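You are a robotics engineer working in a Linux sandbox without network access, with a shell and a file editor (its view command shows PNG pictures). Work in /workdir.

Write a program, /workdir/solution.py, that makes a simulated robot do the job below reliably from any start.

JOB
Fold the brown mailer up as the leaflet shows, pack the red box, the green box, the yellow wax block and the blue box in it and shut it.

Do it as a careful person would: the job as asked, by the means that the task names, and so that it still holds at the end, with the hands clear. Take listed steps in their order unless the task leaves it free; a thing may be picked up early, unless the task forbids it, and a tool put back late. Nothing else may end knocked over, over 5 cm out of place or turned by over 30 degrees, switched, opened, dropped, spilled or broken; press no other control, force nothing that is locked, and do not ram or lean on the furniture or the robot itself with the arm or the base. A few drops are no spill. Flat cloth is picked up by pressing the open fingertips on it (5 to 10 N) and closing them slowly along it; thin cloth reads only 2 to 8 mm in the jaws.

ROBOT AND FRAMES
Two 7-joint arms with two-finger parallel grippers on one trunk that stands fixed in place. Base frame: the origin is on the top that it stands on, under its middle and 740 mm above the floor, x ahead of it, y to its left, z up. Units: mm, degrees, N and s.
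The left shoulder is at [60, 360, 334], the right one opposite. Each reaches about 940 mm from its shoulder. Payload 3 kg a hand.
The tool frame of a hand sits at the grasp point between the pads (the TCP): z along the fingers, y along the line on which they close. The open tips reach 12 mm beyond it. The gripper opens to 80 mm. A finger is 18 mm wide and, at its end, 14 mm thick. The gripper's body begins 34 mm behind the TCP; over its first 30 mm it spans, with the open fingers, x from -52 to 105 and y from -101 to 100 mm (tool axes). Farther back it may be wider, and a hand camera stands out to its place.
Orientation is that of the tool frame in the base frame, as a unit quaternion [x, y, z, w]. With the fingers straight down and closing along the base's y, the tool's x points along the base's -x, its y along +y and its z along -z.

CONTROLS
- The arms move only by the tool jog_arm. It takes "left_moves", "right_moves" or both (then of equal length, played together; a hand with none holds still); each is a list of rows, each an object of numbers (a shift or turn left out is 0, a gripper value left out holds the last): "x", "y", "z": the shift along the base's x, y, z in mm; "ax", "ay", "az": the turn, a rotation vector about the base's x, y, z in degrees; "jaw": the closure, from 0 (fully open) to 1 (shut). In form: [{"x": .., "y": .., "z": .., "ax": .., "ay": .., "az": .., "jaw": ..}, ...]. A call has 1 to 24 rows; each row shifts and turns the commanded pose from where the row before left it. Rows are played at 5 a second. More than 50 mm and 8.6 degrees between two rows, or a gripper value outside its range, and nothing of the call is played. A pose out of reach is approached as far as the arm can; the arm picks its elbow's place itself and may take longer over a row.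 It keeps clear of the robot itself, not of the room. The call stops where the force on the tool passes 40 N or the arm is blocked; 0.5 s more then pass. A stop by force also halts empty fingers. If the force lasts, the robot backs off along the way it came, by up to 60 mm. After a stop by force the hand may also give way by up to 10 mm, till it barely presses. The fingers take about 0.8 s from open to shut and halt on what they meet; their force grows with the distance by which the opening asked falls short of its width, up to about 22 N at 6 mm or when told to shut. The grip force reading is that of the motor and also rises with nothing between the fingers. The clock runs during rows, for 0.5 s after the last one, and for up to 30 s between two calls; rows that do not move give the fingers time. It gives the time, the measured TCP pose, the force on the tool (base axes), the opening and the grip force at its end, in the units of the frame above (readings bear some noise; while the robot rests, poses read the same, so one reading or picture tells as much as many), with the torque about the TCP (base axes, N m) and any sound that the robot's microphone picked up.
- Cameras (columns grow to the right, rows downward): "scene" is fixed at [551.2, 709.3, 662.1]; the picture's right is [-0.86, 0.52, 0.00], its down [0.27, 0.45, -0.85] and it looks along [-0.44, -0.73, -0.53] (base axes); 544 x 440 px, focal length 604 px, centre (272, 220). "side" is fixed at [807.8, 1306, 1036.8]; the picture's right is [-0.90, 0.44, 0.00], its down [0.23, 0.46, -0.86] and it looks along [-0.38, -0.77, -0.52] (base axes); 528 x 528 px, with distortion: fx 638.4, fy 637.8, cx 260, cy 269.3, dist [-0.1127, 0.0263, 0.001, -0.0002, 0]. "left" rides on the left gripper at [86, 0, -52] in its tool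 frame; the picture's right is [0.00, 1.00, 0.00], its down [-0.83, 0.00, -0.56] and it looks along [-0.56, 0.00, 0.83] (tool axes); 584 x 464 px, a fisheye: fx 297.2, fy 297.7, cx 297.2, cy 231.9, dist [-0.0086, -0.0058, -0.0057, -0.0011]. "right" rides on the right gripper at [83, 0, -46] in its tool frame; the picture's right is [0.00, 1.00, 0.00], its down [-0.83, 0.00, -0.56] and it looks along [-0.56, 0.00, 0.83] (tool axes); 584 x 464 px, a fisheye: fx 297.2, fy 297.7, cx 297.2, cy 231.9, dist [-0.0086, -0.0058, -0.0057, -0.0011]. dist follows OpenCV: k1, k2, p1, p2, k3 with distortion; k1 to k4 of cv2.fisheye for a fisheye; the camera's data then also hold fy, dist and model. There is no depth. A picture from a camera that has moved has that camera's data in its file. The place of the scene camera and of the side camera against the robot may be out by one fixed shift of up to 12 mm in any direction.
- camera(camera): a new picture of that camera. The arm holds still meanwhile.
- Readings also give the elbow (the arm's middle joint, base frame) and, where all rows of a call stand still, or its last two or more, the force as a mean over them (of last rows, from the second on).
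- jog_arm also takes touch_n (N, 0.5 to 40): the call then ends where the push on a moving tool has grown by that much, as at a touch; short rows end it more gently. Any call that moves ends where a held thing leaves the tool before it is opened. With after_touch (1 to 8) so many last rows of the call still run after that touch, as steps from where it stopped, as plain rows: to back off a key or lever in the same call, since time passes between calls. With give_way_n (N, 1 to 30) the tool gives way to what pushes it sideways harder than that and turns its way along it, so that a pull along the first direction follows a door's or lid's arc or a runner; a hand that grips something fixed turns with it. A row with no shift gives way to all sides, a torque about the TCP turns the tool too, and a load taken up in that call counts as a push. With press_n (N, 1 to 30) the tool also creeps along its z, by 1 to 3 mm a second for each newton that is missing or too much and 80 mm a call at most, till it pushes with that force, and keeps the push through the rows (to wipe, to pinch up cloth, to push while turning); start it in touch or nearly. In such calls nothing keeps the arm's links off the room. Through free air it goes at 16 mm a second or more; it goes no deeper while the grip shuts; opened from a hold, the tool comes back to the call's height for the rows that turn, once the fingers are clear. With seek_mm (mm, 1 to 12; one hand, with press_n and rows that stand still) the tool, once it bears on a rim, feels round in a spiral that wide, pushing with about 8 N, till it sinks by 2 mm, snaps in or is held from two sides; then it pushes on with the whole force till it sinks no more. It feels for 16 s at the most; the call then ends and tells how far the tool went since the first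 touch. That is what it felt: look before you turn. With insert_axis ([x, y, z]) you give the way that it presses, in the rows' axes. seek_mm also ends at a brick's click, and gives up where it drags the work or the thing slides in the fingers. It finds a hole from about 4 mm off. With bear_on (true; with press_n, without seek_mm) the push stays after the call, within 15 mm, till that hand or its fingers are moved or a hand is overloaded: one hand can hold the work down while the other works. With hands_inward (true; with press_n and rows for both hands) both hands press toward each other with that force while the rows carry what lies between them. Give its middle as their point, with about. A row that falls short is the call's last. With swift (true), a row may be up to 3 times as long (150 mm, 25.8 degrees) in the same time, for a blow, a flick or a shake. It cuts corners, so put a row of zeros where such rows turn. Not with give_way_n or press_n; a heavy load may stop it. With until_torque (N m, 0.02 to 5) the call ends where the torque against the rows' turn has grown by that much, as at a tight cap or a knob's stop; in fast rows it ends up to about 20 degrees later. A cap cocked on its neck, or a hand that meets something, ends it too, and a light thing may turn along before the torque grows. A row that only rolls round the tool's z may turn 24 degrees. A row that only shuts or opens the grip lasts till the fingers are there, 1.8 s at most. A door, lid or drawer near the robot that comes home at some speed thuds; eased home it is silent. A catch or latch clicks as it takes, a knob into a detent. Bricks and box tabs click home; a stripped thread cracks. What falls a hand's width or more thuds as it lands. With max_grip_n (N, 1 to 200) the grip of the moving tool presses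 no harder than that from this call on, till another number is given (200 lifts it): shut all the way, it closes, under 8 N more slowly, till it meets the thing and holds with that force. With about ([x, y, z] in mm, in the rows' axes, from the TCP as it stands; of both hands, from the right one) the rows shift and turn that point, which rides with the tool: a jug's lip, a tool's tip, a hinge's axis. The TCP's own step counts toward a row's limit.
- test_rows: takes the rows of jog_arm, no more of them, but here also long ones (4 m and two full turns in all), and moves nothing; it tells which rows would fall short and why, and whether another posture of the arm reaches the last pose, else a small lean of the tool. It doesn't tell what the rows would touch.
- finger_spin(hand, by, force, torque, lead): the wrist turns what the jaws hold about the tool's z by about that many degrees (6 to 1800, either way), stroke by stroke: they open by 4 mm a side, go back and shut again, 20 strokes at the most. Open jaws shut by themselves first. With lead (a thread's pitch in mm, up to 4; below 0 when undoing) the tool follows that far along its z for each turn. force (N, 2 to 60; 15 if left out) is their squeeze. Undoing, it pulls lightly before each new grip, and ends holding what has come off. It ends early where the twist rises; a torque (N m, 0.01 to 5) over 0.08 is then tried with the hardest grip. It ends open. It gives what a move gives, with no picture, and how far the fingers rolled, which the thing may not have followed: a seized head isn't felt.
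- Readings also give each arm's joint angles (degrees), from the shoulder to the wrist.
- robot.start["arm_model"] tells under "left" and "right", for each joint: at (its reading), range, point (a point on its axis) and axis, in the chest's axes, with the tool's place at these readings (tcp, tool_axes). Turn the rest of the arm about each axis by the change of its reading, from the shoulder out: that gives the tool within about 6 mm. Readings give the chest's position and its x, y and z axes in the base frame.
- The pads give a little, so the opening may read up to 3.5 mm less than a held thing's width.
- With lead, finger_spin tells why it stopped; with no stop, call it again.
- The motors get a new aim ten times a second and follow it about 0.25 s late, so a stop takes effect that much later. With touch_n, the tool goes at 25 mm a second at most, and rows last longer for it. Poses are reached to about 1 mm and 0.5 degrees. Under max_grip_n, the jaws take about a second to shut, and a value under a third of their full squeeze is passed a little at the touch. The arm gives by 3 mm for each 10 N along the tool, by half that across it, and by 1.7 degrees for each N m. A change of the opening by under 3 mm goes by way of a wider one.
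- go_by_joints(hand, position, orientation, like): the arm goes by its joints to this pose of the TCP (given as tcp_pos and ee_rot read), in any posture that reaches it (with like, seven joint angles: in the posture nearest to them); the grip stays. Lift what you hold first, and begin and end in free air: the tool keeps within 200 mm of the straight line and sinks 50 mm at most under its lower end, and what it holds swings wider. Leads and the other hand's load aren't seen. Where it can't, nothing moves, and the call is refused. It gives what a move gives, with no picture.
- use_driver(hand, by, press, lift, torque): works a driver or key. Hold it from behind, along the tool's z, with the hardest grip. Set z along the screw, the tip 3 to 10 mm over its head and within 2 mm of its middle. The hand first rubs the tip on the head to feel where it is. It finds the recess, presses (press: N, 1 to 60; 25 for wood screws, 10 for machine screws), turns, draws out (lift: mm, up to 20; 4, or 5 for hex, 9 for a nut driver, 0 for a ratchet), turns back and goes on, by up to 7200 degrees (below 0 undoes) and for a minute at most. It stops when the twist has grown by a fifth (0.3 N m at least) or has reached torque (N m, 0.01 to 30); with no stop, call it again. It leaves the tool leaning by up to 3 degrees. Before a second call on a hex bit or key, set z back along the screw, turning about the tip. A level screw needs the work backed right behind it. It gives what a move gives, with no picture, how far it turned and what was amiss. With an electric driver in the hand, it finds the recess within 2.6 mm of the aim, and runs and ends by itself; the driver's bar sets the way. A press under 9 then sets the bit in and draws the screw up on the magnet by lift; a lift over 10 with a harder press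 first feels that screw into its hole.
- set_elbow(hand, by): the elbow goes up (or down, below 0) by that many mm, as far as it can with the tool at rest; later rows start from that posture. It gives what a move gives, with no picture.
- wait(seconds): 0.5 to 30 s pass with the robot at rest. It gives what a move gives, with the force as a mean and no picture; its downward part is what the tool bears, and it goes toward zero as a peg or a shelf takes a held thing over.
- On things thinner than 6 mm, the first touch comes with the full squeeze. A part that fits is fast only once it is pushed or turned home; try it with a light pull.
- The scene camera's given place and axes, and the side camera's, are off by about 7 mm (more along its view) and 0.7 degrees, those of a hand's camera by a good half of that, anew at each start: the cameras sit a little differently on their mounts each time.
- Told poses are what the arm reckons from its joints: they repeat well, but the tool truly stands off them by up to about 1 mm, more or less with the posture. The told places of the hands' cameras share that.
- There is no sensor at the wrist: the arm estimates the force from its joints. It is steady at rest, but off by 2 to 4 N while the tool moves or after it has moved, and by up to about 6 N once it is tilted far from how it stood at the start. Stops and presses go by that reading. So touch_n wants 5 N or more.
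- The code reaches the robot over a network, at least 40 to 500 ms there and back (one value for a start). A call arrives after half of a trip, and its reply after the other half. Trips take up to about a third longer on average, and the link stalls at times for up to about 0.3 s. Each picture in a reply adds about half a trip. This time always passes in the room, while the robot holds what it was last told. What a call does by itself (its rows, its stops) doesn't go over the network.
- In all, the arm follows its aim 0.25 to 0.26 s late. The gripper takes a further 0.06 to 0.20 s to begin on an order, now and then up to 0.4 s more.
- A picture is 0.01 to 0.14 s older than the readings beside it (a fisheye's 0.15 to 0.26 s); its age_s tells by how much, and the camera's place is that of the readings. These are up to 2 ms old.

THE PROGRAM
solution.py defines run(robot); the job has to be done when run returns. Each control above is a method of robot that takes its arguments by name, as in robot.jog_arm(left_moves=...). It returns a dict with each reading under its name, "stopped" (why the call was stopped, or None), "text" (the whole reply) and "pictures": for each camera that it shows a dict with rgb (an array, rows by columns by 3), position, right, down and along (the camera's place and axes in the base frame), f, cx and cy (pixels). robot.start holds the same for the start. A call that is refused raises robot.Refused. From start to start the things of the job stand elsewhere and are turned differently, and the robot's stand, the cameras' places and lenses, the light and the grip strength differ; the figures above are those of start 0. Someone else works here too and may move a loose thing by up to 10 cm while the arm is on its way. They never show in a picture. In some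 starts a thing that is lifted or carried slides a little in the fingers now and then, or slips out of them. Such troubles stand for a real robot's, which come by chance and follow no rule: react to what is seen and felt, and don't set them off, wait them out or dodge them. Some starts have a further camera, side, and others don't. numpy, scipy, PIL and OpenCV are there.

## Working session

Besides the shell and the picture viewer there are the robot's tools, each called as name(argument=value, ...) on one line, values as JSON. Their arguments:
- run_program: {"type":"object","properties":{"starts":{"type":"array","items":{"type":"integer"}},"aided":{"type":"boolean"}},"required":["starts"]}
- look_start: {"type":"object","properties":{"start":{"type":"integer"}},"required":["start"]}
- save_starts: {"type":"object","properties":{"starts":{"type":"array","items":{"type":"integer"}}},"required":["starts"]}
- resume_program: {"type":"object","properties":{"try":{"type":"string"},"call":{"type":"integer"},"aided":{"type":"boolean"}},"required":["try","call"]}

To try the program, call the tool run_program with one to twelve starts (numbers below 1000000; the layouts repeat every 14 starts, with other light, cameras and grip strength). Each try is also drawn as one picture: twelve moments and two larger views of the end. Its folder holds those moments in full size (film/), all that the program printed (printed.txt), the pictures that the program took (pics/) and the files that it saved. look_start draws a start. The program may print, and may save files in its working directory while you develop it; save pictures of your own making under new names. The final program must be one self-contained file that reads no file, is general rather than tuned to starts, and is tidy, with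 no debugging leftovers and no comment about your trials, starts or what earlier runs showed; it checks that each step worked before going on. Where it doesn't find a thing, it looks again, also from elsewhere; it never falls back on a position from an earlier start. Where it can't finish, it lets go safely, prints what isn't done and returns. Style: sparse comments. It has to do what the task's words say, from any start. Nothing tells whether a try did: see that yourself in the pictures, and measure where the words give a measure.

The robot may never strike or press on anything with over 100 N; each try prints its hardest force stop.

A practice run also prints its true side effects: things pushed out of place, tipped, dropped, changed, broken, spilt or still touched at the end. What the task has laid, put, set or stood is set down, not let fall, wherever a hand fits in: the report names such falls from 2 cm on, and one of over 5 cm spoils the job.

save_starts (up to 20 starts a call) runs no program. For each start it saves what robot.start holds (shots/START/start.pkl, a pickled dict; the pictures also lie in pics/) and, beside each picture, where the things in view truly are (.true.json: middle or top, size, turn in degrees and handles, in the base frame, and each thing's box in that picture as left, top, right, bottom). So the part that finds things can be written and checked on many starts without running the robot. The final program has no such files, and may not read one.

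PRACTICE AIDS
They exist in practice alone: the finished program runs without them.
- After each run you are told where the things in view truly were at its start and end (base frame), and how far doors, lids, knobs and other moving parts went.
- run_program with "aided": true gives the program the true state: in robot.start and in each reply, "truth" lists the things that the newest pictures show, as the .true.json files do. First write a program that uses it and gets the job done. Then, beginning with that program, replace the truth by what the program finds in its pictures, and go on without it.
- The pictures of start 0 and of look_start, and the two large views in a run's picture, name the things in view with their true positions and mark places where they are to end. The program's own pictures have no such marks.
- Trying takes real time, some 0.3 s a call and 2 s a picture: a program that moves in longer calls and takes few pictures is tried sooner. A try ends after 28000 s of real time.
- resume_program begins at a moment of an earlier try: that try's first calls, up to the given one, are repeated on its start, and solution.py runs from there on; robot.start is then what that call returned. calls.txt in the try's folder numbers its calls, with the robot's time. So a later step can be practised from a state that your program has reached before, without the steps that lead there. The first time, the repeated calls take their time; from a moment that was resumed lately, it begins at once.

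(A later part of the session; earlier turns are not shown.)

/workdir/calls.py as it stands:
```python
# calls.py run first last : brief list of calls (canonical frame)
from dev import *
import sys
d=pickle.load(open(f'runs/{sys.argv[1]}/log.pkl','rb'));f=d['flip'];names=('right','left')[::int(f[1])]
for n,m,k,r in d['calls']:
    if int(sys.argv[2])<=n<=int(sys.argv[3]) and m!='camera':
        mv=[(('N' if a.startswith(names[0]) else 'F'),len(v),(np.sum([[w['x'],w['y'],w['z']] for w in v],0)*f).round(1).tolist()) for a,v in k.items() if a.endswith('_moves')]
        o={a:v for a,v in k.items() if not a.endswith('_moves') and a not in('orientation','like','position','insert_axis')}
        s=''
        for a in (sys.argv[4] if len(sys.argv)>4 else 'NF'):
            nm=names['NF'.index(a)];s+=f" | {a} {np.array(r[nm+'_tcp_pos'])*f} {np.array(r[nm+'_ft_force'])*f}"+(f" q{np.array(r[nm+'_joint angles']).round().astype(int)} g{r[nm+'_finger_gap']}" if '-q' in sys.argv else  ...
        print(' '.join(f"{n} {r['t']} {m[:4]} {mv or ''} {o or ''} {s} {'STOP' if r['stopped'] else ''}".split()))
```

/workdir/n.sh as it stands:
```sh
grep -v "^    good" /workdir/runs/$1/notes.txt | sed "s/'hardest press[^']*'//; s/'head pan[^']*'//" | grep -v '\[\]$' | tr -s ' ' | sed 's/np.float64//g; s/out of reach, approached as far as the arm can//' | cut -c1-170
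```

```bash
cd /workdir && cat strokes.py && cat dev.py s_dev.py build.py
```

```text
from sight import *


# ---------------------------------------------------------------- strokes

# Paths of the hands in the mailer's frame, as lists of (position, rotation, opening).
FRONT, BACK = vec(0, -HALF_V, CARD / 2), vec(0, HALF_V, CARD / 2)
HELD, TUCKED, PALM = 86, 106, 33
PINCHED = {"front": {"front": HELD}, "tuck": {"back": 94, "lid": -4, "tuck": 0}}
SLOTS = {"red box": (-43, -43), "green box": (-1, -27), "yellow wax block": (14, 10), "blue box": (47, 47)}

FRONT_LIFT = [(0, 0, -0.4, 0), (0, 0, 0.8, 6), (10, 0, 0, 7), (20, 0, 0, 7.5), (30, 0, 0, 7.5),
              (40, 0, 0, 7), (50, 0, 0, 6.5)]
FRONT_PUSH = [(28, 28, 10, 6), (45, 28, 14, 5), (60, 26, 14, 4), (75, 24, 13, 2), (90, 24, 11, 0), (105, 27, 10, 0),
              (120, 30, 9, 0), (135, 30, 9, 0), (149, 30, 9, 0)]
FRONT_SCOOP = [(-8, 45, 12, -14), (-8, 45, 12, 2), (10, 40, 12, 4)]
FRONT_CATCH = [(12, 25, 4, -12), (12, 25, 4, 4)]
LID_LIFT = [(0, 0, (-1.4, -0.4), (-3.5, 0)), (0, 0, (-0.7, 0.3), (1, 4.5)), (3, 0, (0, 0.3), (1.5, 5)),
            (4.5, 0, (10, 0.3), (1.5, 5)), (4.5, 0, (10, 0.3), 5), (4.5, 0, (10, 0.3), (5, 1.5)), (5, 0, 11, (5, 1.5)),
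            (7, 0, 11, 5), (14, 0, 11, 4.5), (22, 1, 11, 4), (30, 4, 11, 3.5), (40, 9, 11, 2.5), (50, 14, 12, 1.5),
            (58, 19, 12, 1), (64.5, 24, 13, 0)]
LID_CATCH = [(32, 7, 16, 4), (45, 20, 16, 5), (60, 38, 22, 4), (75, 54, 30, 2)]
LID_SCOOP = [(-6, 270, 45), (-6, 218, 45), (15, 214, 48), (30, 212, 50), (45, 212, 50), (60, 212, 52), (75, 213, 56)]
LID_PUSH = [(90, 213, 60), (101, 213, 64)]
BACK_PUSH = [(90, 212, 64), (78, 212, 64), (73, 139, 64), (65, 91, 64), (57, 62, 63), (57, 55, 62), (75, 55, 60),
             (95, 55, 60), (115, 55, 60), (135.5, 55, 60)]
LID_LEAVE = [(91, 62, 60), (78, 122, 64), (72, 215, 64), (66, 285, 50)]
STEEP_PUSH = [(84, 222, 44), (78, 139, 34), (62, 100, 20), (50, 72, 14), (48, 54, 16), (72, 53, 26), (95, 54, 34),
              (115, 55, 40), (135.5, 55, 38)]
STEEP_LEAVE = [(100, 60, 41), (86, 122, 44), (70, 205, 44), (70, 285, 40)]
STRAIGHTEN = [(70, 205, 44), (85, 200, 48)]
SIDE_LIFT = [(2, 0, 8, 0), (2, 0, 8, 5), (7, 0, 8, 5)] + [(a, a / 10, 8, 5) for a in range(14, 99, 12)]
EAR_FRONT = [(a, 43, 30, 0, 0, 60) for a in (-20, 10, 40, 70, 95, 120, 140)]
EAR_BACK = [(-14, 54, 31, 24, 22, 0), (0, 49, 30, 24, 21, 0), (25, 48, 31, 20, 17, 24), (50, 48, 33, 15, 15, 54),
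            (75, 46, 34, 12, 14, 70), (100, 45, 34, 10, 13, 70), (125, 43, 35, 9, 10, 70), (150, 42, 35, 8, 6, 70)]
WING_SQUEEZE = [(145, 140, 22, 29), (136, 88, 22, 29), (88, 90, 22, 29), (80, 93, 22, 26), (68, 95, 22, 26),
                (67, 95, 16, 20)]
ROLL_UP = [(28, 5, 1, 56, 0, 8, 48), (44, 6, 2, 48, 0, 8, 48), (58, 14, 8, 48, 0, 8, 48), (76, 18, 10, 45, 0, 8, 48),
           (90, 26, 10, 44, 0, 10, 48), (90, 42, 14, 44, 0, 13, 48)]
ROLL_IN = [(90, 60, 14, 44, 0, 14, 48), (90, 76, 13, 44, 0, 14, 46), (90, 88, 22, 34, 0, 14, 46),
           (90, 94, 32, 34, 0, 14, 42), (90, 97, 48, 37, -6, 14, 34), (90, 97, 62, 39, -12, 14, 30)]
ROCKING = (1, -16, 1, -17)


def heading(a):
    return vec(cos(a), sin(a), 0)


def raised(pose, by):
    return pose[0] + by * UP, pose[1], pose[2]


def moved(path, by):
    return [(p + by, R, g) for p, R, g in path]


def from_above(path, by):
    return [raised(path[0], by)] + path


def sided(path, side):
    """A path on the +u side, mirrored for the other one."""
    m = vec(side, 1, 1)
    return [(p * m, R * np.outer(m, vec(1, side, 1)), g) for p, R, g in path]


def pressing(u, v, R):
    """The open fingertips come down on the flat card."""
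    below = -R[2, 2] * TIP + abs(R[2, 0]) * 9 + abs(R[2, 1]) * 48
    return from_above([(vec(u, v, CARD - 1.5 + below), R, 80)], 90)


def pinching(panel, u, camera):
    if panel == "tuck":
        return vec(u, HALF_V - 4, 231), hand(camera), 0
    return vec(u, -HALF_V - 3.4, 46 + abs(u) / 18), turn(0, 90 - HELD) @ hand(camera, u / 8, 0), 0


def leading(grip, places):
    return [Mailer(*place).path([pinching(*grip)])[0] for place in places]


def flap_path(crease, out, length, table, gap):
    """Carries a flap on the fingers' flanks; rows are angle, lean, and overlap and squeeze of both fingers or each."""
    o, path = heading(out), []

    def ray(a):
        return cos(a) * o + sin(a) * UP

    for angle, lean, overlap, squeeze in table:
        R = hand(out + 180, lean, out)
        corners = (crease + length * ray(angle) + CARD / 2 * ray(angle - 90) - np.outer(squeeze, ray(angle))
                   - np.outer(overlap, ray(max(angle, 90 - lean))) + np.outer((-1, 1), (gap / 2 + 4) * R[:, 1]))
        R = Rot.from_rotvec(np.cross(R[:, 1], unit(corners[1] - corners[0]))).as_matrix() @ R
        path.append((corners.mean(0) - R @ vec(9, 0, TIP), R, gap))
    return path


def edge_lift(path, out):
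    return [moved(path, 8 * heading(out) + z * UP)[0] for z in (60, 3)] + path


def rolled(path, angle=180):
    return [(p, R @ turn(2, angle), g) for p, R, g in path]


def pokes(table):
    """The fingertips behind the back wall and lid; rows are angle, radius and lean."""
    return [(vec(-25, HALF_V + radius * cos(angle), radius * sin(angle)) - hand(-90, lean, 90) @ vec(9, 0, TIP),
             hand(-90, lean, 90), 40) for angle, radius, lean in table]


def lid_catch(chord):
    """Takes up a lid that already slopes."""
    lean = max(0, chord / 2 - 12)
    rows = [(chord - 1, lean, 16, -8), (chord - 1, lean, 16, 3)] + [row for row in LID_CATCH if row[0] > chord + 5]
    return from_above(flap_path(BACK - (25, 0, 0), 90, 243.5, rows, 40), 35)


def back_paths(box, overhangs):
    """Raising the lid, sliding down it to push the back wall over, and leaving.

    Before the leaflet, the hand turns its camera away from the lid so that it can stand steeper.
    """
    if overhangs:
        return from_above(pokes(LID_SCOOP + LID_PUSH), 80), pokes(BACK_PUSH), pokes(LID_LEAVE)
    p, R, _ = pokes(STEEP_PUSH)[0]
    turning = [(p, R @ turn(2, a), 0) for a in (0, -90, -180)]
    return lid_catch(box.chord()) + pokes(LID_PUSH), turning + rolled(pokes(STEEP_PUSH)), rolled(pokes(STEEP_LEAVE))


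def ear_path(end, side, wall):
    """The inner finger sweeps an ear round; rows are angle, radius, height, two leans and opening."""
    e, path = (1 if end == "back" else -1), []
    for angle, radius, height, lean, forward, gap in EAR_BACK if end == "back" else EAR_FRONT:
        H, n = turn(0, forward) @ hand(-90, lean, 0), heading(-e * (angle + 90))
        tip = vec(99.5, e * HALF_V, height) + radius * heading(-e * angle)
        tip -= n * (CARD / 2 + 9 * abs(n @ H[:, 0]) + 6 * abs(n @ H[:, 1]))
        tip[1] += e * 42 * cos(wall) / sin(wall) * np.interp(angle, (0, 50), (1, 0))
        path.append((tip - (6 + gap / 2) * H[:, 1] - TIP * H[:, 2], H, gap))
    lead = [vec(22, -25, 45), vec(22, 0, 0)] if end == "back" else [vec(0, 0, 50)]
    return sided([moved(path, by)[0] for by in lead] + path + path[-2:-5:-1] + [raised(path[-4], 70)], side)


def side_lift(side):
    path = flap_path(vec(side * HALF_U, -34, 9), 90 - 90 * side, 134, SIDE_LIFT, 0)
    return edge_lift(rolled(path), 90 - 90 * side)


def roll_path(side, table):
    """The inner finger rolls the side flap over; rows are its three bends, where it bears, leans and opening."""
    path = []
    for outer, rim, inner, reach, lean, forward, gap in table:
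        R, t = Mailer(0, 0, 0, {("outer", 1): outer, ("rim", 1): rim, ("inner", 1): inner}).frames()["inner", 1]
        H, bend = turn(0, forward) @ hand(-90, lean, 0), outer + rim + inner + lean
        if bend < 90:
            corner = t + R @ vec(234.5, 0, -CARD / 2) + (61.5 - reach) * H[:, 2]
        else:
            corner = t + R @ vec(173 + reach, 0, -CARD / 2)
        path.append((corner - (13 * (bend < 180) + gap / 2) * H[:, 1] - TIP * H[:, 2], H, gap))
    return sided(path, side)


def roll_rows(box, side):
    """The rows that roll the flap up and in; one that is already curled is taken where it stands, with wider jaws."""
    outer, rim, inner = (box.angles[panel, side] for panel in ("outer", "rim", "inner"))
    if rim + inner < 30:
        return ROLL_UP, ROLL_IN
    rest = [(*row[:6], 70 if row[2] < 30 else row[6]) for row in ROLL_IN[:-1] if row[1] + row[2] > rim + inner + 8]
    return [(outer - 8, rim - 4, inner - 4, 44, 0, 13, 70), (90, rim, inner + 4, 44, 0, 13, 70)], rest + ROLL_IN[-1:]


def whole_roll(box, side):
    up, down = roll_rows(box, side)
    return from_above(roll_path(side, up + down), 55)


def hook_path(box):
    """One finger draws the lid forward by its wing till the back wall stands nearly upright.

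    A straight tuck flap is kept further back, out from under the other wrist.
    """
    H, path, now, upright = hand(0, 15, -90), [], box.angles["back"], np.interp(box.angles["tuck"], (-9, -4), (89, 86.5))
    for back, behind, above in ((now, 22, 70), (now, 22, 0), (max(now, 80), 0, 0), (upright, 0, 0)):
        edge = box.put((0, 0, 0)).bent({"back": back, "lid": box.angles["lid"] + 2}).point(("wing", 1), 126, 231)
        path.append((edge + vec(9, behind + 3, above) - H @ vec(0, -40, TIP - 24), H, 80))
    return path + [moved(path, vec(u, 20, z))[-1] for u, z in ((0, 0), (0, 70), (45, 70), (45, 130))]


def backstop():
    return [(vec(u, -22, z), hand(180, 20, -90), 70) for u, z in ((-128, 105), (-128, 52), (-115, 52))]


def picking(block, camera, lean):
    """The open hand comes down over a good, leaning along it."""
    R = hand(block.yaw + camera, lean, block.yaw)
    return [(block.middle + block.size[2] / 2 * UP - above * R[:, 2], R, block.size[1] + 18) for above in (90, 30)]


def packing(u):
    return [(vec(u, 3, z), hand(-90), 0) for z in (105, 42)]


def lid_frame(box, slope):
    """The lid's hinge and axes (across, out of its back, along it) when it points `slope` degrees up from the back."""
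    back = box.angles["back"]
    return vec(0, HALF_V + 63 * cos(back), CARD / 2 + 63 * sin(back)), turn(0, slope - 90)


def tuck_point(box, slope, bend, along, out=0.0):
    hinge, L = lid_frame(box, slope)
    return hinge + L @ (123.5 * UP + turn(0, bend) @ vec(0, out, along))


def tuck_twist(box, camera):
    """Pinches the tuck flap and starts its crease, bearing down on the lid so that the mailer stays put."""
    now = box.slope(), box.angles["tuck"]
    return [(tuck_point(box, slope, bend, along) - down * UP, turn(0, slope + bend - 90) @ hand(camera), gap)
            for slope, bend, along, down, gap in ((*now, 100, 0, 60), (*now, 44, 0, 60), (*now, 44, 0, 0), (*now, 44, 0, 0),
                                                  (78, 4, 44, 3, 0), (78, 22, 44, 4, 0), (78, 40, 44, 4, 0),
                                                  (78, 58, 44, 4, 0), (78, 43, 44, 2, 0), (81, 29, 44, 0, 0),
                                                  (81, 29, 44, 0, 60), (81, 29, 95, 0, 60))]


def tuck_push(box, camera):
    """The underside of the hand pushes the tuck flap's edge toward the lid's hinge."""
    slope, bend, path = box.slope(), box.angles["tuck"], []
    for b, above in [(bend, 30), (bend, 4)] + [(b, 0) for b in np.linspace(bend, TUCKED, 6)[1:]]:
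        H = hand(camera, max(slope + 0.3 * b - 93, slope + b - 176), -90)
        edge = tuck_point(box, slope, b, 57, CARD / 2)
        path.append((edge + above * UP - H @ vec(0, -58 * cos(camera), -PALM), H, 0))
    return path


def wing_twist(box, side):
    """Pinches a wing and twists it in, then half way back."""
    (hinge, L), now, path = lid_frame(box, box.slope()), box.angles["wing", side], []
    twist = [(bend, 0, 0) for bend in (now, *np.linspace(now, 100, 6), 84, 68, 52)]
    for bend, above, gap in [(now, 60, 50), (now, 0, 50)] + twist + [(52, 0, 40), (52, 60, 40)]:
        H = L @ hand(-bend, 8 + bend / 30, -bend)
        path.append((hinge + L @ (vec(92, 0, 80) + 39 * heading(-bend)) - H @ vec(-9, 0, TIP + above), H, gap))
    return sided(path, side)


def wing_squeeze(box, side):
    """One fingertip sweeps a wing far in while the other one backs the lid."""
    hinge, L = lid_frame(box, box.slope())
    H, path = L @ turn(0, -9) @ hand(180, 45, 0), []
    for u, along, ahead, gap in WING_SQUEEZE:
        path.append((hinge + L @ vec(u, -ahead, along) - H @ vec(9, -gap / 2, TIP), H, gap))
    return sided(path, side)


def lid_push(box, camera):
    """The fingers set the lid up, then push it over while the hand bears on its top, so that the mailer stays put."""
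    path = []
    for slope in box.slope(), *np.linspace(max(box.slope(), 81), 143, 10):
        hinge, L = lid_frame(box, slope)
        tip = vec(0, CARD / 2 + max(0, 12 * sin(slope) + 36 * cos(slope)), 125 - min(48.5 / sin(slope), 60))
        path.append((hinge + L @ tip + vec(0, 14, TIP), hand(camera), 0))
    return [moved(path, vec(0, 3, z))[k] for k, z in ((0, 75), (0, 8), (1, 6))] + path[1:]


def rear_stop():
    """The shut fingers stand behind the back wall."""
    return [(vec(u, v, z), hand(157, 48, 157), 0) for u, v, z in ((-100, 110, 120), (-70, 96, 58), (-70, 86.5, 58))]


def closing_path(box, camera):
    """One fingertip holds the lid down while the other one leads the tuck flap in behind the front wall.

    A lid that hangs low would give way under the flap's face, so then the pad takes the flap's edge.
    """
    low, now, path = np.clip(box.slope() + 1, 142, 147), box.angles["tuck"], []
    if box.slope() < 134:
        rows = [(box.slope(), now, 50, -7), (low, now, 50, -3), (low, 70, 50, 0), (low, 80, 50, 0), (low + 1, 92, 50, 0)]
    else:
        rows = [(box.slope(), now, 65, 9), (low, now, 65, 7), (low, now, 57, 7), (low, 80, 57, 7), (low + 1, 92, 57, 4)]
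    for slope, bend, along, overlap in rows + [(low + 2, 101, 50, 0), (150, 108, 46, 0), (157, 108, 44, 0)]:
        (hinge, L), front = lid_frame(box, slope), tuck_point(box, slope, bend, along, CARD / 2)
        depth = (hinge - front) @ L[:, 1] + CARD / 2
        tilt = turn(0, slope - 180 + np.degrees(np.arcsin(depth / np.hypot(80, overlap)) + np.arctan2(overlap, 80)))
        path.append((front + tilt @ vec(-25, 40, TIP - overlap), tilt @ hand(camera), 80))
    for hinge, L in (lid_frame(box, 166), lid_frame(box, 176)):
        path.append((hinge + L @ vec(0, CARD / 2, 58) + vec(-25, -40, TIP), hand(camera), 80))
    return from_above(path, 65)


class Station:
    """A step's needs: the states that the mailer goes through, and scenes of (arm, path) played one after the other."""

    def __init__(self, box, scenes, states=({},), borne=(), overhanging=()):
        self.boxes, self.scenes = [box.bent(state) for state in states], scenes
        self.borne, self.overhanging = borne, overhanging

    def room(self, place, enough=-20):
        """The least room that the card and the arms have with the mailer at this place."""
        box = self.boxes[0].put(place)
        least = min([state.put(place).room() + 6 for state in self.boxes]
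                    + [Bench.edge + 8 - box.at(*point)[0] for point in self.borne]
                    + [box.at(*point)[0] - Bench.edge for point in self.overhanging])
        things = cKDTree(box.cloud()) if least > enough and len(self.boxes) == 1 else None
        for scene in self.scenes:
            others = None
            for arm, path in scene:
                ways = postures(arm, box.path(path), others, things) if least > enough else []
                if not ways:
                    return -99
                least, others = min(least, ways[0][0]), obstacle(arm, ways[0][1][-1], 3)
        return least

    def best(self, wish, swing):
        """A roomy place near the wish, and its room."""
        def cost(shift):
            return np.linalg.norm(shift * (1, 1, 2.5)) / 20

        def better(best, shift):
            enough = best[0] + cost(shift)
            room = min(12, self.room(wish + shift, enough)) if enough < 12 else -99
            return (room - cost(shift), shift) if room > enough else best

        best = reduce(better, sorted(np.mgrid[-60:46:15, -45:76:15, -swing:swing + 1:6].reshape(3, -1).T, key=cost), (-20, 0 * UP))
        for step in (8, 8, 4, 4):
            best = reduce(better, best[1] + step * vec((1, 0, 0), (-1, 0, 0), (0, 1, 0), (0, -1, 0)), best)
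        if best[0] + cost(best[1]) < -2:
            raise Failed("there is no room to work on the mailer")
        return wish + best[1], best[0] + cost(best[1])
import job
from job import *
import time,os,pickle,json,glob,sight
np.set_printoptions(precision=1,suppress=True,linewidth=200)
TN={'front wall':'front','back wall':'back','lid':'lid','tuck flap':'tuck'}
SN={'front ear':'front ear','back ear':'back ear','outer wall':'outer','wall top':'rim','inner wall':'inner','lid wing':'wing'}
def key(n,mirror):
    n=n[13:]
    if n in TN: return TN[n]
    s,r=n.split(' ',1);return SN[r],(1 if s=='right' else -1)*(-1 if mirror else 1)
def short(k): return k if isinstance(k,str) else (k[0][0]+'e' if 'ear' in k[0] else k[0])+'+-'[k[1]<0]
def angs(a): return ' '.join(f'{short(k)}={v:.0f}' for k,v in a.items() if abs(v)>1.5)
OUT=None
def note(*a):
    global OUT
    OUT=OUT or open('notes.txt','a');print(*a,file=OUT,flush=True)
class Spy:
    def __init__(s,r): s._r=r;s.start=r.start;s.Refused=r.Refused;s.things={};s.n=0;s.last=r.start;s.take(r.start);s.calls=[]
    def take(s,r):
        T=r.get('truth')
        if T is not None: s.things.update({t['name']:t for t in (T['things'] if isinstance(T,dict) else T)})
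    def __getattr__(s,m):
        def f(**k):
            s.n+=1
            try: r=getattr(s._r,m)(**k)
            except s.Refused as e: note('  !refused',s.n,m,str(e)[:200],*[np.round(k[x]) for x in ('position','like') if x in k]);raise
            s.take(r)
            s.calls.append((s.n,m,k,{a:b for a,b in r.items() if a not in('pictures','truth')}))
            ex=[l.split('; the commanded')[0].replace(' (the readings are from after the stop)','').replace('the force on the tool passed its limit','force')[:170] for l in r['text'].split('\n') if l and not l.startswith(('t:','left_','right_','left joints','right joints','chest','stops so','taken','hardest press','head pan')) and 'as was asked' not in l]
            if ex: note('  !',s.n,m,ex)
            return r
        return f
def bl(arm,q,g=80):
    c,r,_=body(arm,np.array(q,float)[None],g);return c[0],r
def allballs(q,gap):
    b=[bl(a,q[a],gap[a]) for a in (0,1)]+[(TRUNK_BALLS[:,:3],TRUNK_BALLS[:,3])]
    return tuple(np.concatenate(x) for x in zip(*b))
ROWS={0:(179,-.01),1:(145,.03),2:(210,-.18),3:(196,-.06),4:(212,-.05),5:(154,.13),6:(165,.11),7:(197,.03),8:(187,-.06),9:(205,-.12),10:(188,-.06),11:(184,.14),12:(198,-.16),13:(188,0)}
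PLACES={0:(142,-195,87),2:(174,-150,71),3:(184,-149,98),5:(155,-180,72),6:(192,-155,100),7:(155,-145,81),8:(127,-164,81),9:(174,-145,95),10:(200,-164,100),11:(178,-129,61),13:(128,-183,80),1:(134,-179,-99),4:(50,-169,-96),12:(42,-193,-88)}
def setenv(L):
    Bench.leaflet={1:(449,-158,1),4:(418,-56,-11),12:(415,-135,14.4)}.get(L,(900,0,0));B=np.mean([true_things(L)[n]['centre'][0] for n in GOODS]);Bench.board=(ROWS[L][0]-76,ROWS[L][1],B+158+75*ROWS[L][1]);Bench.edge=700 if L in(1,4,12) else 303
def true_things(st):
    d={}
    for f in glob.glob(f'/workdir/shots/{st%14}/pics/*.true.json')+glob.glob(f'/workdir/shots/{st%14+14}/pics/*.true.json'):
        T=json.load(open(f));T=T['things'] if isinstance(T,dict) else T
        d.update({t['name']:t for t in T})
    return d
def true_block(t,flip): return Block(t['size'],vec(*t['centre'])*flip,(t['yaw']*flip[1])%180)
class D(Job):
    """use: what is taken from the truth ('box', 'goods')"""
    def __init__(s,robot,use=('box','goods'),check=False):
        r=Spy(robot);s.aided=bool(r.things) or 'left_tcp_pos' not in r.start or not r.start.get('pictures')
        if 'left_tcp_pos' not in r.start: r.start=r.wait(seconds=.5)
        super().__init__(r);s.use=use;s.log=[];s.pics=[];s.cam='side';s.shown={};s.check=check
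        s.start=int(os.getcwd().split('start')[1].split('_')[0].split('/')[0])
        job.recognise=s.recognise;job.find_good=s.find_good
        w=s.arms.wait
        def wait(t):
            w(t)
            if t>1.5: s.say('  held',s.true());s.show(0);s.show(1)
        s.arms.wait=wait
    def true(s):
        A=s.arms
        try: A.robot.camera(camera=s.cam)
        except A.robot.Refused: s.cam='scene';A.robot.camera(camera=s.cam)
        T=A.robot.things;mir=A.flip[1]<0
        if not T: return s.box
        t=T['brown mailer'];ref=s.box.place[2] if s.box else 0
        a={key(n,mir):t['now'] for n,t in T.items() if 'now' in t and 'mailer' in n}
        m=Mailer(t['centre'][0],t['centre'][1]*A.flip[1],wrap((180-t['yaw'] if mir else t['yaw'])-ref)+ref,a);m.tilt=t['tilt']
        return m
    def say(s,tag,m):
        ch={k:v for k,v in m.angles.items() if abs(v-s.shown.get(k,0))>1.5};s.shown.update(ch)
        note(f'#{s.arms.robot.n} t{s.arms.reading["t"]:.0f}',tag,m.place,f'tilt{m.tilt}' if getattr(m,'tilt',0) else '',' '.join(f'{short(k)}={v:.0f}' for k,v in ch.items()))
    def show(s,arm):
        A=s.arms;p=A.pose(arm)[0]
        if p[2]<260: note('      ','NF'[arm],s.box.local(p),'err',p-A.aim[arm][0],'F',A.force(arm),'q',A.joints(arm).round().astype(int),'gap',A.gap(arm))
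    def views(s,*arms):
        V=super().views(*arms);A=s.arms
        for k,(v,a) in enumerate(zip(V,arms or (0,1))):
            v.id=len(s.pics);s.pics.append(dict(arm=a,n=A.robot.n-len(V)+k+1,name=A.names[a],pic={k:x for k,x in v.picture.items() if k!='rgb'},png=cv2.imencode('.png',v.rgb)[1],q=[A.joints(a) for a in (0,1)],gap=[A.gap(a) for a in (0,1)],pose=[A.pose(a) for a in (0,1)]))
        return V
    def recognise(s,guess,views,doubts=(),reach=42,swing=12,**k):
        import inspect
        tag='/'.join(f.function for f in inspect.stack()[1:6] if f.function not in('look','achieve','work','run','confirm','<module>','go_on'))
        t=s.true();s.say(tag,t);t0=time.process_time()
        s.log.append(dict(kind='box',tag=tag,n=s.arms.robot.n,guess=guess,views=[v.id for v in views],doubts=doubts,reach=reach,swing=swing,true=t,k=k))
        if 'box' in s.use and swing<180 and not s.check: return t
        b=sight.recognise(guess,views,doubts,reach,swing,**k)
        if b is None: note('    saw NONE')
        elif s.arms.robot.things: 
            d=np.r_[b.place[:2]-t.place[:2],wrap(b.place[2]-t.place[2])];da=angs({k:b.angles[k]-t.angles[k] for k in PANELS if abs(b.angles[k]-t.angles[k])>(4 if isinstance(k,str) else 9) and not (k[0] in('rim','inner','front ear','back ear') and t.angles['outer',k[1]]>80)});su=support(b,views)[1]
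            if np.abs(d*(1,1,2)).max()>2.2 or da or su<.68: note('    saw',d,da,round(su,2))
        else: s.say('    saw',b)
        return t if 'box' in s.use and swing<180 else b
    def find_good(s,view,name,*a,**k):
        T=s.arms.robot.things;t=true_block(T[name],s.arms.flip) if name in T else None
        s.log.append(dict(kind='good',n=s.arms.robot.n,name=name,view=view.id,true=T.get(name),box=s.box,a=a,k=k))
        if t: note('    good',name,t.middle,s.box.local(t.middle),T[name]['yaw'],T[name]['tilt'])
        if 'goods' in s.use: return 1,t
        m,b=sight.find_good(view,name,*a,**k)
        note('    saw',round(m,2),b and ((b.middle-t.middle,round(wrap(b.yaw-t.yaw,180),1)) if t else b.middle))
        return m,b
    def achieve(s,name,*a):
        note('==',name,s.arms.robot.n);super().achieve(name,*a)
        if 'survey' in name: note('bench',Bench.leaflet,Bench.board,Bench.edge,s.box.place,*s.mounts)
        s.save()
    def withdraw(s):
        import sys;note('WITHDRAW',sys.exc_info()[1]);super().withdraw()
    states={}
    def save(s):
        A=s.arms
        s.states[A.robot.n]=pickle.dumps(dict(box=s.box,goods=s.goods,mounts=s.mounts,grips=s.grips,aim=A.aim,pressing=A.pressing,flip=A.flip,names=A.names,bench=(Bench.leaflet,Bench.board,Bench.edge),things=A.robot.things))
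        pickle.dump(dict(log=s.log,pics=s.pics,calls=A.robot.calls,mounts=s.mounts,flip=A.flip,states=s.states,bench=(Bench.leaflet,Bench.board,Bench.edge)),open('log.pkl','wb'))
    def restore(s,run,n):
        d=pickle.loads(pickle.load(open(f'/workdir/runs/{run}/log.pkl','rb'))['states'][n]);A=s.arms
        s.box,s.goods,s.mounts,s.grips,A.aim,A.pressing,A.flip,A.names,(Bench.leaflet,Bench.board,Bench.edge),A.robot.things=d.values();A.robot.n+=n;s.latched={x for x in(1,-1) if s.box.angles['inner',x]>80};s.mounts=[np.r_[m,np.zeros(6)][:12] for m in s.mounts];s.packing_place=s.box.place if abs(s.box.place[2]+86)<25 and s.box.angles['inner',1]>50 else None;Bench.board=(*Bench.board,320)[:3]
    def go_on(s,first,last=99):
        steps=s.steps()
        if Bench.edge>400 and steps[0][1]==s.front_wall or Bench.edge<400 and steps[0][1]!=s.front_wall: steps[:2]=steps[1::-1]
        try:
            for st in steps[first:last]: s.achieve(*st)
        except Failed as e: print('FAILED',e)
        finally: s.save()
import sys;sys.path.insert(0,'/workdir')
from dev import *
def run(robot):
    j=D(robot,use=())
    if j.start in (41,51): job.ROCKING=(1,-5)
    try: j.work()
    finally: j.save()
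import re
out='"""Folds the mailer, packs the four goods in it and shuts it."""\n'
for f in ('core','model','sight','strokes','job'):
    s=open(f+'.py').read()
    out+=re.sub(r'^from (core|model|sight|strokes) import \*\n','',s).rstrip('\n')+'\n'
assert 'DEV' not in out
open('final.py','w').write(out)
```

```bash
cd /workdir && sed -n 215,471p core.py
```

```text
def swivel(q):
    """How far the elbow is swung out of the upright plane."""
    return np.degrees(np.arcsin(np.abs(links(q)[1][:, 3, 2, 1])))


def solutions(arm, p, R):
    """Postures that reach a pose, with the elbow swung more or less to either side."""
    def distinct(q, ok):
        q = q[ok & (np.abs(q[:, 2]) < 75) & (swivel(q) < 45) & (links(q)[0][:, 3, 2] > 480)]
        keep = []
        for one in q[np.argsort(swivel(q))]:
            if not keep or np.abs(one - keep).max(1).min() > 12:
                keep.append(one)
        return np.reshape(keep, (-1, 7))

    x, y, _ = p * (FLIP if arm == FAR else 1) - SHOULDER
    seeds = vec(*[(np.degrees(np.arctan2(y, x)) - swing, 15 + abs(swing) / 4, swing, 135, twist, 40, roll)
                  for swing in (-60, 0, 60) for twist in (-50, 0, 50) for roll in (-150, -45, 60)])
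    q = distinct(*solve(arm, p, R, seeds, 25))
    for _ in range(2 if len(q) else 0):
        idle = np.linalg.svd(jacobian(*links(q)))[0][:, :, -1]
        q = distinct(*solve(arm, p, R, np.clip(np.concatenate([q + by * idle for by in (0, -44, -22, 22, 44)]), LOW, HIGH), 4))
    return q


def postures(arm, path, others=None, things=None, hint=None):
    """Ways for the arm to follow the path, the best first: (room, joint angles)."""
    q = solutions(arm, *path[0][:2])
    room, trail = np.full(len(q), 30.0), q[:, None]
    for p, R, g in path[:1] + between(path[0], path[1:], 40, 15):
        if len(q):
            q1, ok = solve(arm, p, R, q, 6)
            ok &= np.abs(q1 - q).max(1) < 40
            slack = (np.minimum(q1 - LOW, HIGH - q1) * vec(2, 2, 2, 6, 2, 2, 2)).min(1)
            room = np.minimum.reduce([room, slack, 2 * (88 - np.abs(q1[:, 2])), clearance(arm, q1, g, others)])
            if things is not None:
                c, r, link = body(arm, q1, g)
                upper = (link >= 3) & (link <= 5)
                near = things.query(c[:, upper], distance_upper_bound=100)[0] - r[upper]
                room = np.minimum(room, near.min(1))
            q, room, trail = q1[ok], room[ok], np.concatenate([trail, q1[:, None]], 1)[ok]
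    if not len(q):
        return []
    merit = room + np.minimum(room, 12) - 0.15 * (swivel(trail[:, 0]) + swivel(q)) - 0.01 * np.abs(np.diff(trail, axis=1)).sum((1, 2))
    if hint is not None:
        merit -= 0.02 * np.abs(trail[:, 0] - hint).max(1)
    return [(room[i], trail[i]) for i in np.argsort(-merit)]


def route(arm, q0, q1, gap, others, things):
    """A short chain of postures that leads from q0 to q1 on straight lines in joint space."""
    ends = clearance(arm, np.array([q0, q1]), gap, others, things)

    def free(a, b, margin):
        q = np.linspace(a, b, int(np.abs(b - a).max() / 2.5) + 2)
        need = np.minimum(margin, np.minimum(ends[0] - 3 + 0.6 * np.abs(q - q0).max(1),
                                             ends[1] - 3 + 0.6 * np.abs(q - q1).max(1)))
        p = links(q)[0][:, 6]
        if (np.linalg.norm(p - np.linspace(p[0], p[-1], len(p)), axis=1).max() > 170
                or p[:, 2].min() < min(p[0, 2], p[-1, 2]) - 40):
            return False
        return all((clearance(arm, q[k::4], gap, others, things) >= need[k::4]).all()
                   for k in range(min(4, len(q))))

    if free(q0, q1, 24):
        return [q1]
    vias, rng = [], np.random.default_rng(1)
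    for q, by in itertools.product(np.linspace(q0, q1, 5), itertools.product((0, 100), (0,), (0, 60, 130, 200))):
        p, R = tool_pose(arm, q)
        vias.append(solve(arm, p + by, R, q[None], 8)[0][0])
    spread = rng.normal(0, 1, (400, 7)) * rng.uniform(5, 50, (400, 1)) - vec(0, 8, 0, 8, 0, 0, 0)
    vias = np.clip(np.r_[vias, q0 + rng.uniform(-0.1, 1.1, (400, 1)) * (q1 - q0) + spread], LOW + 4, HIGH - 4)
    vias = vias[(np.abs(vias[:, 1]) < 50) & (swivel(vias) < 45)]
    room = clearance(arm, vias, gap, others, things)
    for margin in (24, 12, 6):
        nodes = np.r_[[q1, q0], vias[room > margin + 12][:90]]
        balls = body(arm, nodes, gap)[0][:, ::6]
        cost = np.linalg.norm(balls[:, None] - balls, axis=-1).max(-1) + 80
        for _ in range(250):
            total, onward = dijkstra(cost, indices=0, return_predecessors=True)
            if np.isinf(total[1]):
                break
            way = [1]
            while way[-1] and free(nodes[way[-1]], nodes[onward[way[-1]]], margin):
                way.append(onward[way[-1]])
            if way[-1] == 0:
                return list(nodes[way[1:]])
            cost[way[-1], onward[way[-1]]] = cost[onward[way[-1]], way[-1]] = 0
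    return None


# ---------------------------------------------------------------- the robot

class Arms:
    def __init__(self, robot):
        self.robot, self.reading = robot, robot.start
        self.names, self.flip = ("right", "left"), np.ones(3)
        self.aim = [(*self.pose(a), self.gap(a)) for a in (NEAR, FAR)]
        self.things, self.pressing, self.heard = None, {}, ""

    def mirror(self):
        self.names, self.flip = self.names[::-1], self.flip * FLIP
        self.aim = [(*mirrored(p, R), g) for p, R, g in self.aim[::-1]]

    def read(self, arm, what):
        return np.array(self.reading[f"{self.names[arm]}_{what}"], float)

    def convert(self, p, R):
        return p * self.flip, R * np.outer(self.flip, self.flip)

    def pose(self, arm):
        return self.convert(self.read(arm, "tcp_pos"), Rot.from_quat(self.read(arm, "ee_rot")).as_matrix())

    def joints(self, arm):
        return self.read(arm, "joint angles")

    def gap(self, arm):
        return float(self.read(arm, "finger_gap"))

    def force(self, arm):
        return self.read(arm, "ft_force") * self.flip

    def balls(self, arm):
        c, r, _ = body(arm, self.joints(arm)[None], self.gap(arm))
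        return c[0], r

    def other(self, arm):
        return obstacle(1 - arm, self.joints(1 - arm), self.gap(1 - arm))

    def halted(self):
        self.aim = [(*self.pose(arm), self.aim[arm][2]) for arm in (NEAR, FAR)]

    def wait(self, seconds):
        self.reading = self.robot.wait(seconds=seconds)

    def rows(self, arm, steps):
        rows = []
        for p, R, g in steps:
            shift, swing = self.convert(p - self.aim[arm][0], R @ self.aim[arm][1].T)
            values = [*shift, *rotvec(swing), np.clip(1 - g / 80, 0, 1)]
            rows.append(dict(zip(("x", "y", "z", "ax", "ay", "az", "jaw"), map(float, values))))
            self.aim[arm] = p, R, g
        return rows

    def jog(self, steps, **options):
        moves = {self.names[arm] + "_moves": self.rows(arm, steps[arm]) for arm in steps}
        self.reading = self.robot.jog_arm(**moves, **options)
        self.heard += self.reading["text"]
        why = self.reading["stopped"]
        if why:
            self.halted()
        elif "out of reach" in self.reading["text"]:
            for arm in steps:
                if np.linalg.norm(self.pose(arm)[0] - self.aim[arm][0]) > 25:
                    why = "fell short"
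                self.aim[arm] = (*self.pose(arm), self.aim[arm][2])
        return why

    def together(self, paths, speed=40.0, spin=30.0):
        """Both hands follow their paths, point by point in step."""
        steps, last = [], list(self.aim)
        for goals in zip(*paths):
            n = max(len(between(a, [b], speed / 5, spin / 5)) for a, b in zip(last, goals))
            steps += [[blend(a, b, (k + 1) / n) for a, b in zip(last, goals)] for k in range(n)]
            last = goals
        for k in range(0, len(steps), 24):
            why = self.jog(dict(enumerate(zip(*steps[k:k + 24]))))
            if why:
                raise Failed(f"the arms {why}")

    def move(self, arm, path, speed=100.0, spin=40.0, jolts=1, undo=True, **options):
        """Follows the path, going on after so many jolts and else back again; False if a touch ended it."""
        path, done = [self.aim[arm]] + between(self.aim[arm], path, speed / 5, spin / 5), 1
        while done < len(path):
            rows = path[done:done + 24]
            why = self.jog({arm: rows}, **options)
            if not why:
                done += len(rows)
                continue
            if "as was asked" in why:
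                return False
            here, axes, _ = self.aim[arm]
            done += np.argmin([np.linalg.norm(p - here) + np.linalg.norm(rotvec(R @ axes.T)) for p, R, _ in rows])
            jolts -= "left the tool" not in why
            if not ("force" in why or "left the tool" in why) or jolts < 0:
                if undo:
                    self.move(arm, path[done - 1::-1], 200, undo=False)
                raise Failed(f"the {self.names[arm]} arm {why}")
            if 1 - arm in self.pressing:
                self.press(1 - arm, self.pressing[1 - arm])
            path[done:done + 1] = between(self.aim[arm], [path[done]], speed / 5, spin / 5)
        return True

    def press(self, arm, force):
        for _ in range(3):
            why = self.jog({arm: [self.aim[arm]] * 7}, press_n=force, bear_on=True, insert_axis=[0, 0, -1])
            self.aim[arm] = (*self.pose(arm), self.aim[arm][2])
            if not why:
                self.pressing[arm] = force
                return
        raise Failed(f"the {self.names[arm]} arm {why}")

    def shift(self, arm, by, gap=None, **options):
        p, R, g = self.aim[arm]
        return self.move(arm, [(p + by, R, g if gap is None else gap)], **options)

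    def swing(self, arm, q):
        """Goes to the posture by the joints; a last stretch that they refuse is jogged."""
        line = np.linspace(self.joints(arm), q, 17)
        poses = [(*tool_pose(arm, via), self.aim[arm][2]) for via in line]
        for k in (16, 14, 12, 8, 0):
            position, axes = self.convert(*poses[k][:2])
            try:
                self.reading = self.robot.go_by_joints(
                    hand=self.names[arm], position=position.tolist(),
                    orientation=Rot.from_matrix(axes).as_quat().tolist(), like=line[k].tolist())
            except self.robot.Refused:
                continue
            self.aim[arm] = poses[k]
            if self.reading["stopped"]:
                self.halted()
                raise Failed(f"the {self.names[arm]} arm {self.reading['stopped']}")
            break
        self.move(arm, poses[k + 1:], speed=200)

    def go(self, arm, q):
        way = route(arm, self.joints(arm), q, self.gap(arm), self.other(arm), self.things)
        for via in way or []:
            self.swing(arm, via)
        return way is not None

    def touches(self, arm, q, gap):
        c, r, link = body(arm, q[None], gap)
        return self.things is not None and (self.things.query(c[0, link >= 3])[0] - r[link >= 3]).min() < -3

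    def approach(self, arm, *paths, sweeping=False):
        """Brings the hand to the start of the first path that leaves the arm room, and returns its index."""
        options = []
        for k, path in enumerate(paths):
            ways = postures(arm, path, self.other(arm), None if sweeping else self.things, self.joints(arm))
            ways = [(room, trail) for room, trail in ways if room > -5 and not self.touches(arm, trail[0], path[0][2])]
            options += [(room - 3 * rank - k / 2, trail[0], k) for rank, (room, trail) in enumerate(ways[:3])]
            if ways and ways[0][0] > 15:
                break
        for _, q, k in sorted(options, key=lambda option: -option[0])[:4]:
            if np.abs(q - self.joints(arm)).max() < 0.5 or self.go(arm, q):
                if abs(self.aim[arm][2] - paths[k][0][2]) > 1:
                    self.move(arm, paths[k][:1])
                return k
        raise Failed(f"the {self.names[arm]} arm finds no free way")

    def picture(self, arm):
        picture = self.robot.camera(camera=self.names[arm])["pictures"][self.names[arm]]
        placed = {k: np.array(picture[k]) * self.flip for k in ("position", "right", "down", "along")}
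        return {**picture, **placed, "joints": hinge_lines(arm, self.joints(arm))}
```

```bash
cd /workdir && ./n.sh 081_start41 | grep -v "^ [NF] " | sed -n '/rolling a side/,$p' | head -70; python3 calls.py 081_start41 280 305 NF
```

```text
== rolling a side wall in 259
#266 t544 steer/bring/present/first_roll [ 260. -104. 112.] lid=-3
#275 t559 unpinch/first_roll/roll [ 259. -102. 112.] fe-=90 be-=96 outer-=90 rim-=42 inner-=12
#283 t568 approach/first_roll/roll [ 259. -102. 112.] tuck=-14
#288 t574 first_roll/roll [ 259. -102. 112.] be-=90
 saw [-0.5 -0.9 0. ] back=12 0.7
#303 t601 roll [258. -97. 110.] back=85 lid=-1 rim-=70 inner-=109
WITHDRAW the tabs didn't click
#322 t626 find_mailer [258. -97. 110.] outer+=46
#327 t654 pinch/steer/bring [258. -97. 110.] 
#333 t662 steer/bring/present/first_roll [ 260. -105. 112.] 
#341 t674 unpinch/first_roll/roll [ 261. -105. 112.] tilt3 
 saw NONE
#342 t674 unpinch/first_roll/roll [ 261. -105. 112.] tilt3 
 saw [ 1.9 -1.5 -0.3] 0.48
#351 t694 approach/first_roll/roll [ 260. -106. 111.] tilt4 back=83
 saw [ 0.8 -0.7 0.3] tuck=6 0.64
#356 t700 first_roll/roll [ 260. -106. 111.] tilt4 
 saw NONE
#357 t700 first_roll/roll [ 260. -106. 111.] tilt4 
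 saw [ 1.3 -0.7 0.1] tuck=6 0.57
#372 t734 roll [ 261. -107. 108.] back=80 lid=3 fe-=84 be-=81 outer-=52 rim-=43 inner-=67
 saw [-0.7 -1.2 0. ] outer-=39 rim-=38 inner-=17 0.64
WITHDRAW the tabs didn't click
#391 t760 find_mailer [ 261. -107. 108.] 
 saw [ 0.7 -0.4 0.1] rim-=13 inner-=-13 0.79
#396 t791 pinch/steer/bring [ 261. -107. 108.] 
 saw [ 2. -0.6 0.3] rim-=14 inner-=-12 0.78
#402 t799 steer/bring/present/first_roll [ 245. -108. 118.] back=77
 saw [ 1.5 -0.9 -0.1] tuck=-4 rim-=14 inner-=-12 0.75
#410 t811 unpinch/first_roll/roll [ 245. -107. 118.] fe-=89 be-=151 outer-=83 rim-=54 inner-=55
 saw NONE
#411 t811 unpinch/first_roll/roll [ 245. -107. 118.] 
 saw [ 1.8 -0.5 0.2] back=5 tuck=-4 0.54
#420 t832 approach/first_roll/roll [ 245. -107. 118.] back=92 lid=-2 be-=143 rim-=56 inner-=53
 saw [ 0.3 -1.3 0.3] 0.64
#425 t839 first_roll/roll [ 245. -107. 118.] wing+=2 be-=140
 saw [-0.5 -1.4 0. ] 0.59
 ! 426 jog_arm ['stopped in row 3 (right hand): force at 52 N']
 ! 428 jog_arm ['stopped in row 1 (right hand): the held thing left the tool']
#442 t864 roll [ 250. -106. 113.] back=79 lid=3 tuck=-36 fe-=84 be-=87 outer-=52 rim-=44 inner-=69
 saw [-0.4 -0.9 0.1] tuck=10 rim-=34 inner-=-33 0.74
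WITHDRAW the tabs didn't click
#461 t890 find_mailer [ 250. -106. 113.] 
 saw [ 0.8 -0.1 0.1] tuck=5 rim-=31 inner-=-31 0.79
#466 t912 pinch/steer/bring [ 250. -106. 113.] 
 saw [2.1 0.1 0.3] tuck=5 rim-=31 inner-=-31 0.76
#472 t920 steer/bring/present/first_roll [ 250. -105. 113.] back=77 wing+=1
 saw [ 1.9 -0.5 0.1] tuck=5 rim-=31 inner-=-31 0.8
 ! 475 jog_arm ['stopped in row 15 (right hand): force at 44 N']
#481 t934 unpinch/first_roll/roll [247. -98. 114.] be-=89 outer-=61 rim-=48 inner-=60
 saw [ 2.3 -1.1 -0.9] tuck=5 outer-=29 rim-=27 inner-=-18 0.62
#489 t942 approach/first_roll/roll [245. -96. 114.] outer-=58
 saw [-0.1 -1.5 -0.4] outer-=32 rim-=27 inner-=-18 0.68
#494 t949 first_roll/roll [253. -89. 110.] outer-=55
 saw [-0.9 -0.5 -0.6] back=5 outer-=36 rim-=27 inner-=-18 0.71
 ! 495 jog_arm ['stopped in row 8 (right hand): force at 45 N']
 ! 496 jog_arm ['stopped in row 4 (right hand): force at 47 N']
WITHDRAW None
280 567.9 wait {'seconds': 0.5} | N [ 301.3 -195.9 108.8] [-0.5 -0.1 1.3] | F [111.4 -16.3 207.7] [ 0.4 0.4 -0.7]
284 573.4 jog_ [('F', 14, [60.8, 23.9, -61.3])] | N [ 301.3 -195.9 108.8] [-1. 0.7 1. ] | F [172.7 7.5 147. ] [-1.9 -0.4 0.9]
285 574.5 wait {'seconds': 0.5} | N [ 301.3 -195.9 108.8] [-1.2 1.1 0.7] | F [172.5 7.5 146.8] [-1.7 -0.5 0.6]
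289 580.3 jog_ [('N', 16, [-4.5, 8.7, -65.1])] | N [ 296.4 -187.4 43.3] [-3.1 0.7 0.5] | F [172.4 7.5 146.9] [-3. -0.3 1.2]
290 582.1 jog_ [('N', 2, [0.0, 0.0, 0.0])] | N [ 297.2 -187. 44.4] [2.3 0.4 5.5] | F [172.2 7.5 146.7] [-2.3 -0.7 2. ]
291 584.4 jog_ [('N', 6, [0.0, 0.0, 0.0])] | N [ 296.7 -187.4 43.8] [-1.3 1.6 4.3] | F [172.5 7.5 146.9] [-0.3 0.7 0.9]
292 585.7 jog_ [('N', 3, [0.0, 0.0, 0.0])] | N [ 296.7 -187.2 43.4] [-2.3 -2. 5.9] | F [172.1 7.6 146.9] [-2. -1. 0.4]
293 588.7 jog_ [('N', 3, [0.0, 0.0, 0.0])] {'max_grip_n': 200} | N [ 296.7 -187.2 43.4] [-2.3 1.6 -2.4] | F [172.5 7.8 146.9] [ 0.2 -0.2 0.1]
294 589.9 jog_ [('N', 3, [0.0, 0.0, 70.0])] | N [ 296.1 -186.9 112.9] [-0.6 0.2 -0.3] | F [172.5 7.8 146.9] [0.2 0.9 0.4]
295 591.5 jog_ [('N', 5, [-18.5, -7.5, -25.0])] | N [ 277.2 -194.7 87.7] [-1.7 1.1 -0.9] | F [172.5 7.8 147. ] [ 0.4 1.5 -0.1]
296 594.0 jog_ [('N', 15, [0.0, 0.0, -18.0])] {'touch_n': 16} | N [ 278.1 -194.7 83. ] [-2.7 1.4 0.5] | F [172.5 7.8 147. ] [0.4 2.4 0.9] STOP
297 595.6 wait {'seconds': 1} | N [ 278.1 -194.7 83. ] [-1.9 1.8 -0.2] | F [172.5 7.8 147. ] [0.4 2. 1.3]
298 596.5 jog_ [('N', 2, [0.0, 0.0, 40.0])] | N [ 277.5 -194.8 122.6] [-0.9 1.2 -2.4] | F [172.5 7.8 146.9] [1.4 1. 0.7]
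299 599.5 jog_ [('F', 12, [-35.7, 33.7, 129.9])] | N [ 277.7 -194.8 122.3] [-1.9 1.7 -2.4] | F [137.3 41.7 277.2] [ 0. 0.2 -1.5]
300 600.6 wait {'seconds': 0.5} | N [ 277.7 -194.8 122.3] [-1.7 1.4 -2.6] | F [137.3 41.7 276.9] [-0.2 1.5 -1.7]
304 604.0 jog_ [('F', 1, [0.0, 0.0, 0.0])] {'max_grip_n': 200} | N [ 277.7 -194.8 122.3] [-2. 0.7 -2.1] | F [137.3 41.7 276.9] [-0.2 1.9 -1.5]
305 605.2 jog_ [('F', 3, [0.0, 0.0, 63.1])] | N [ 277.7 -194.8 122.3] [-1.9 0.2 -1.5] | F [137. 41.8 340. ] [-0.7 1.6 -1.7]
```

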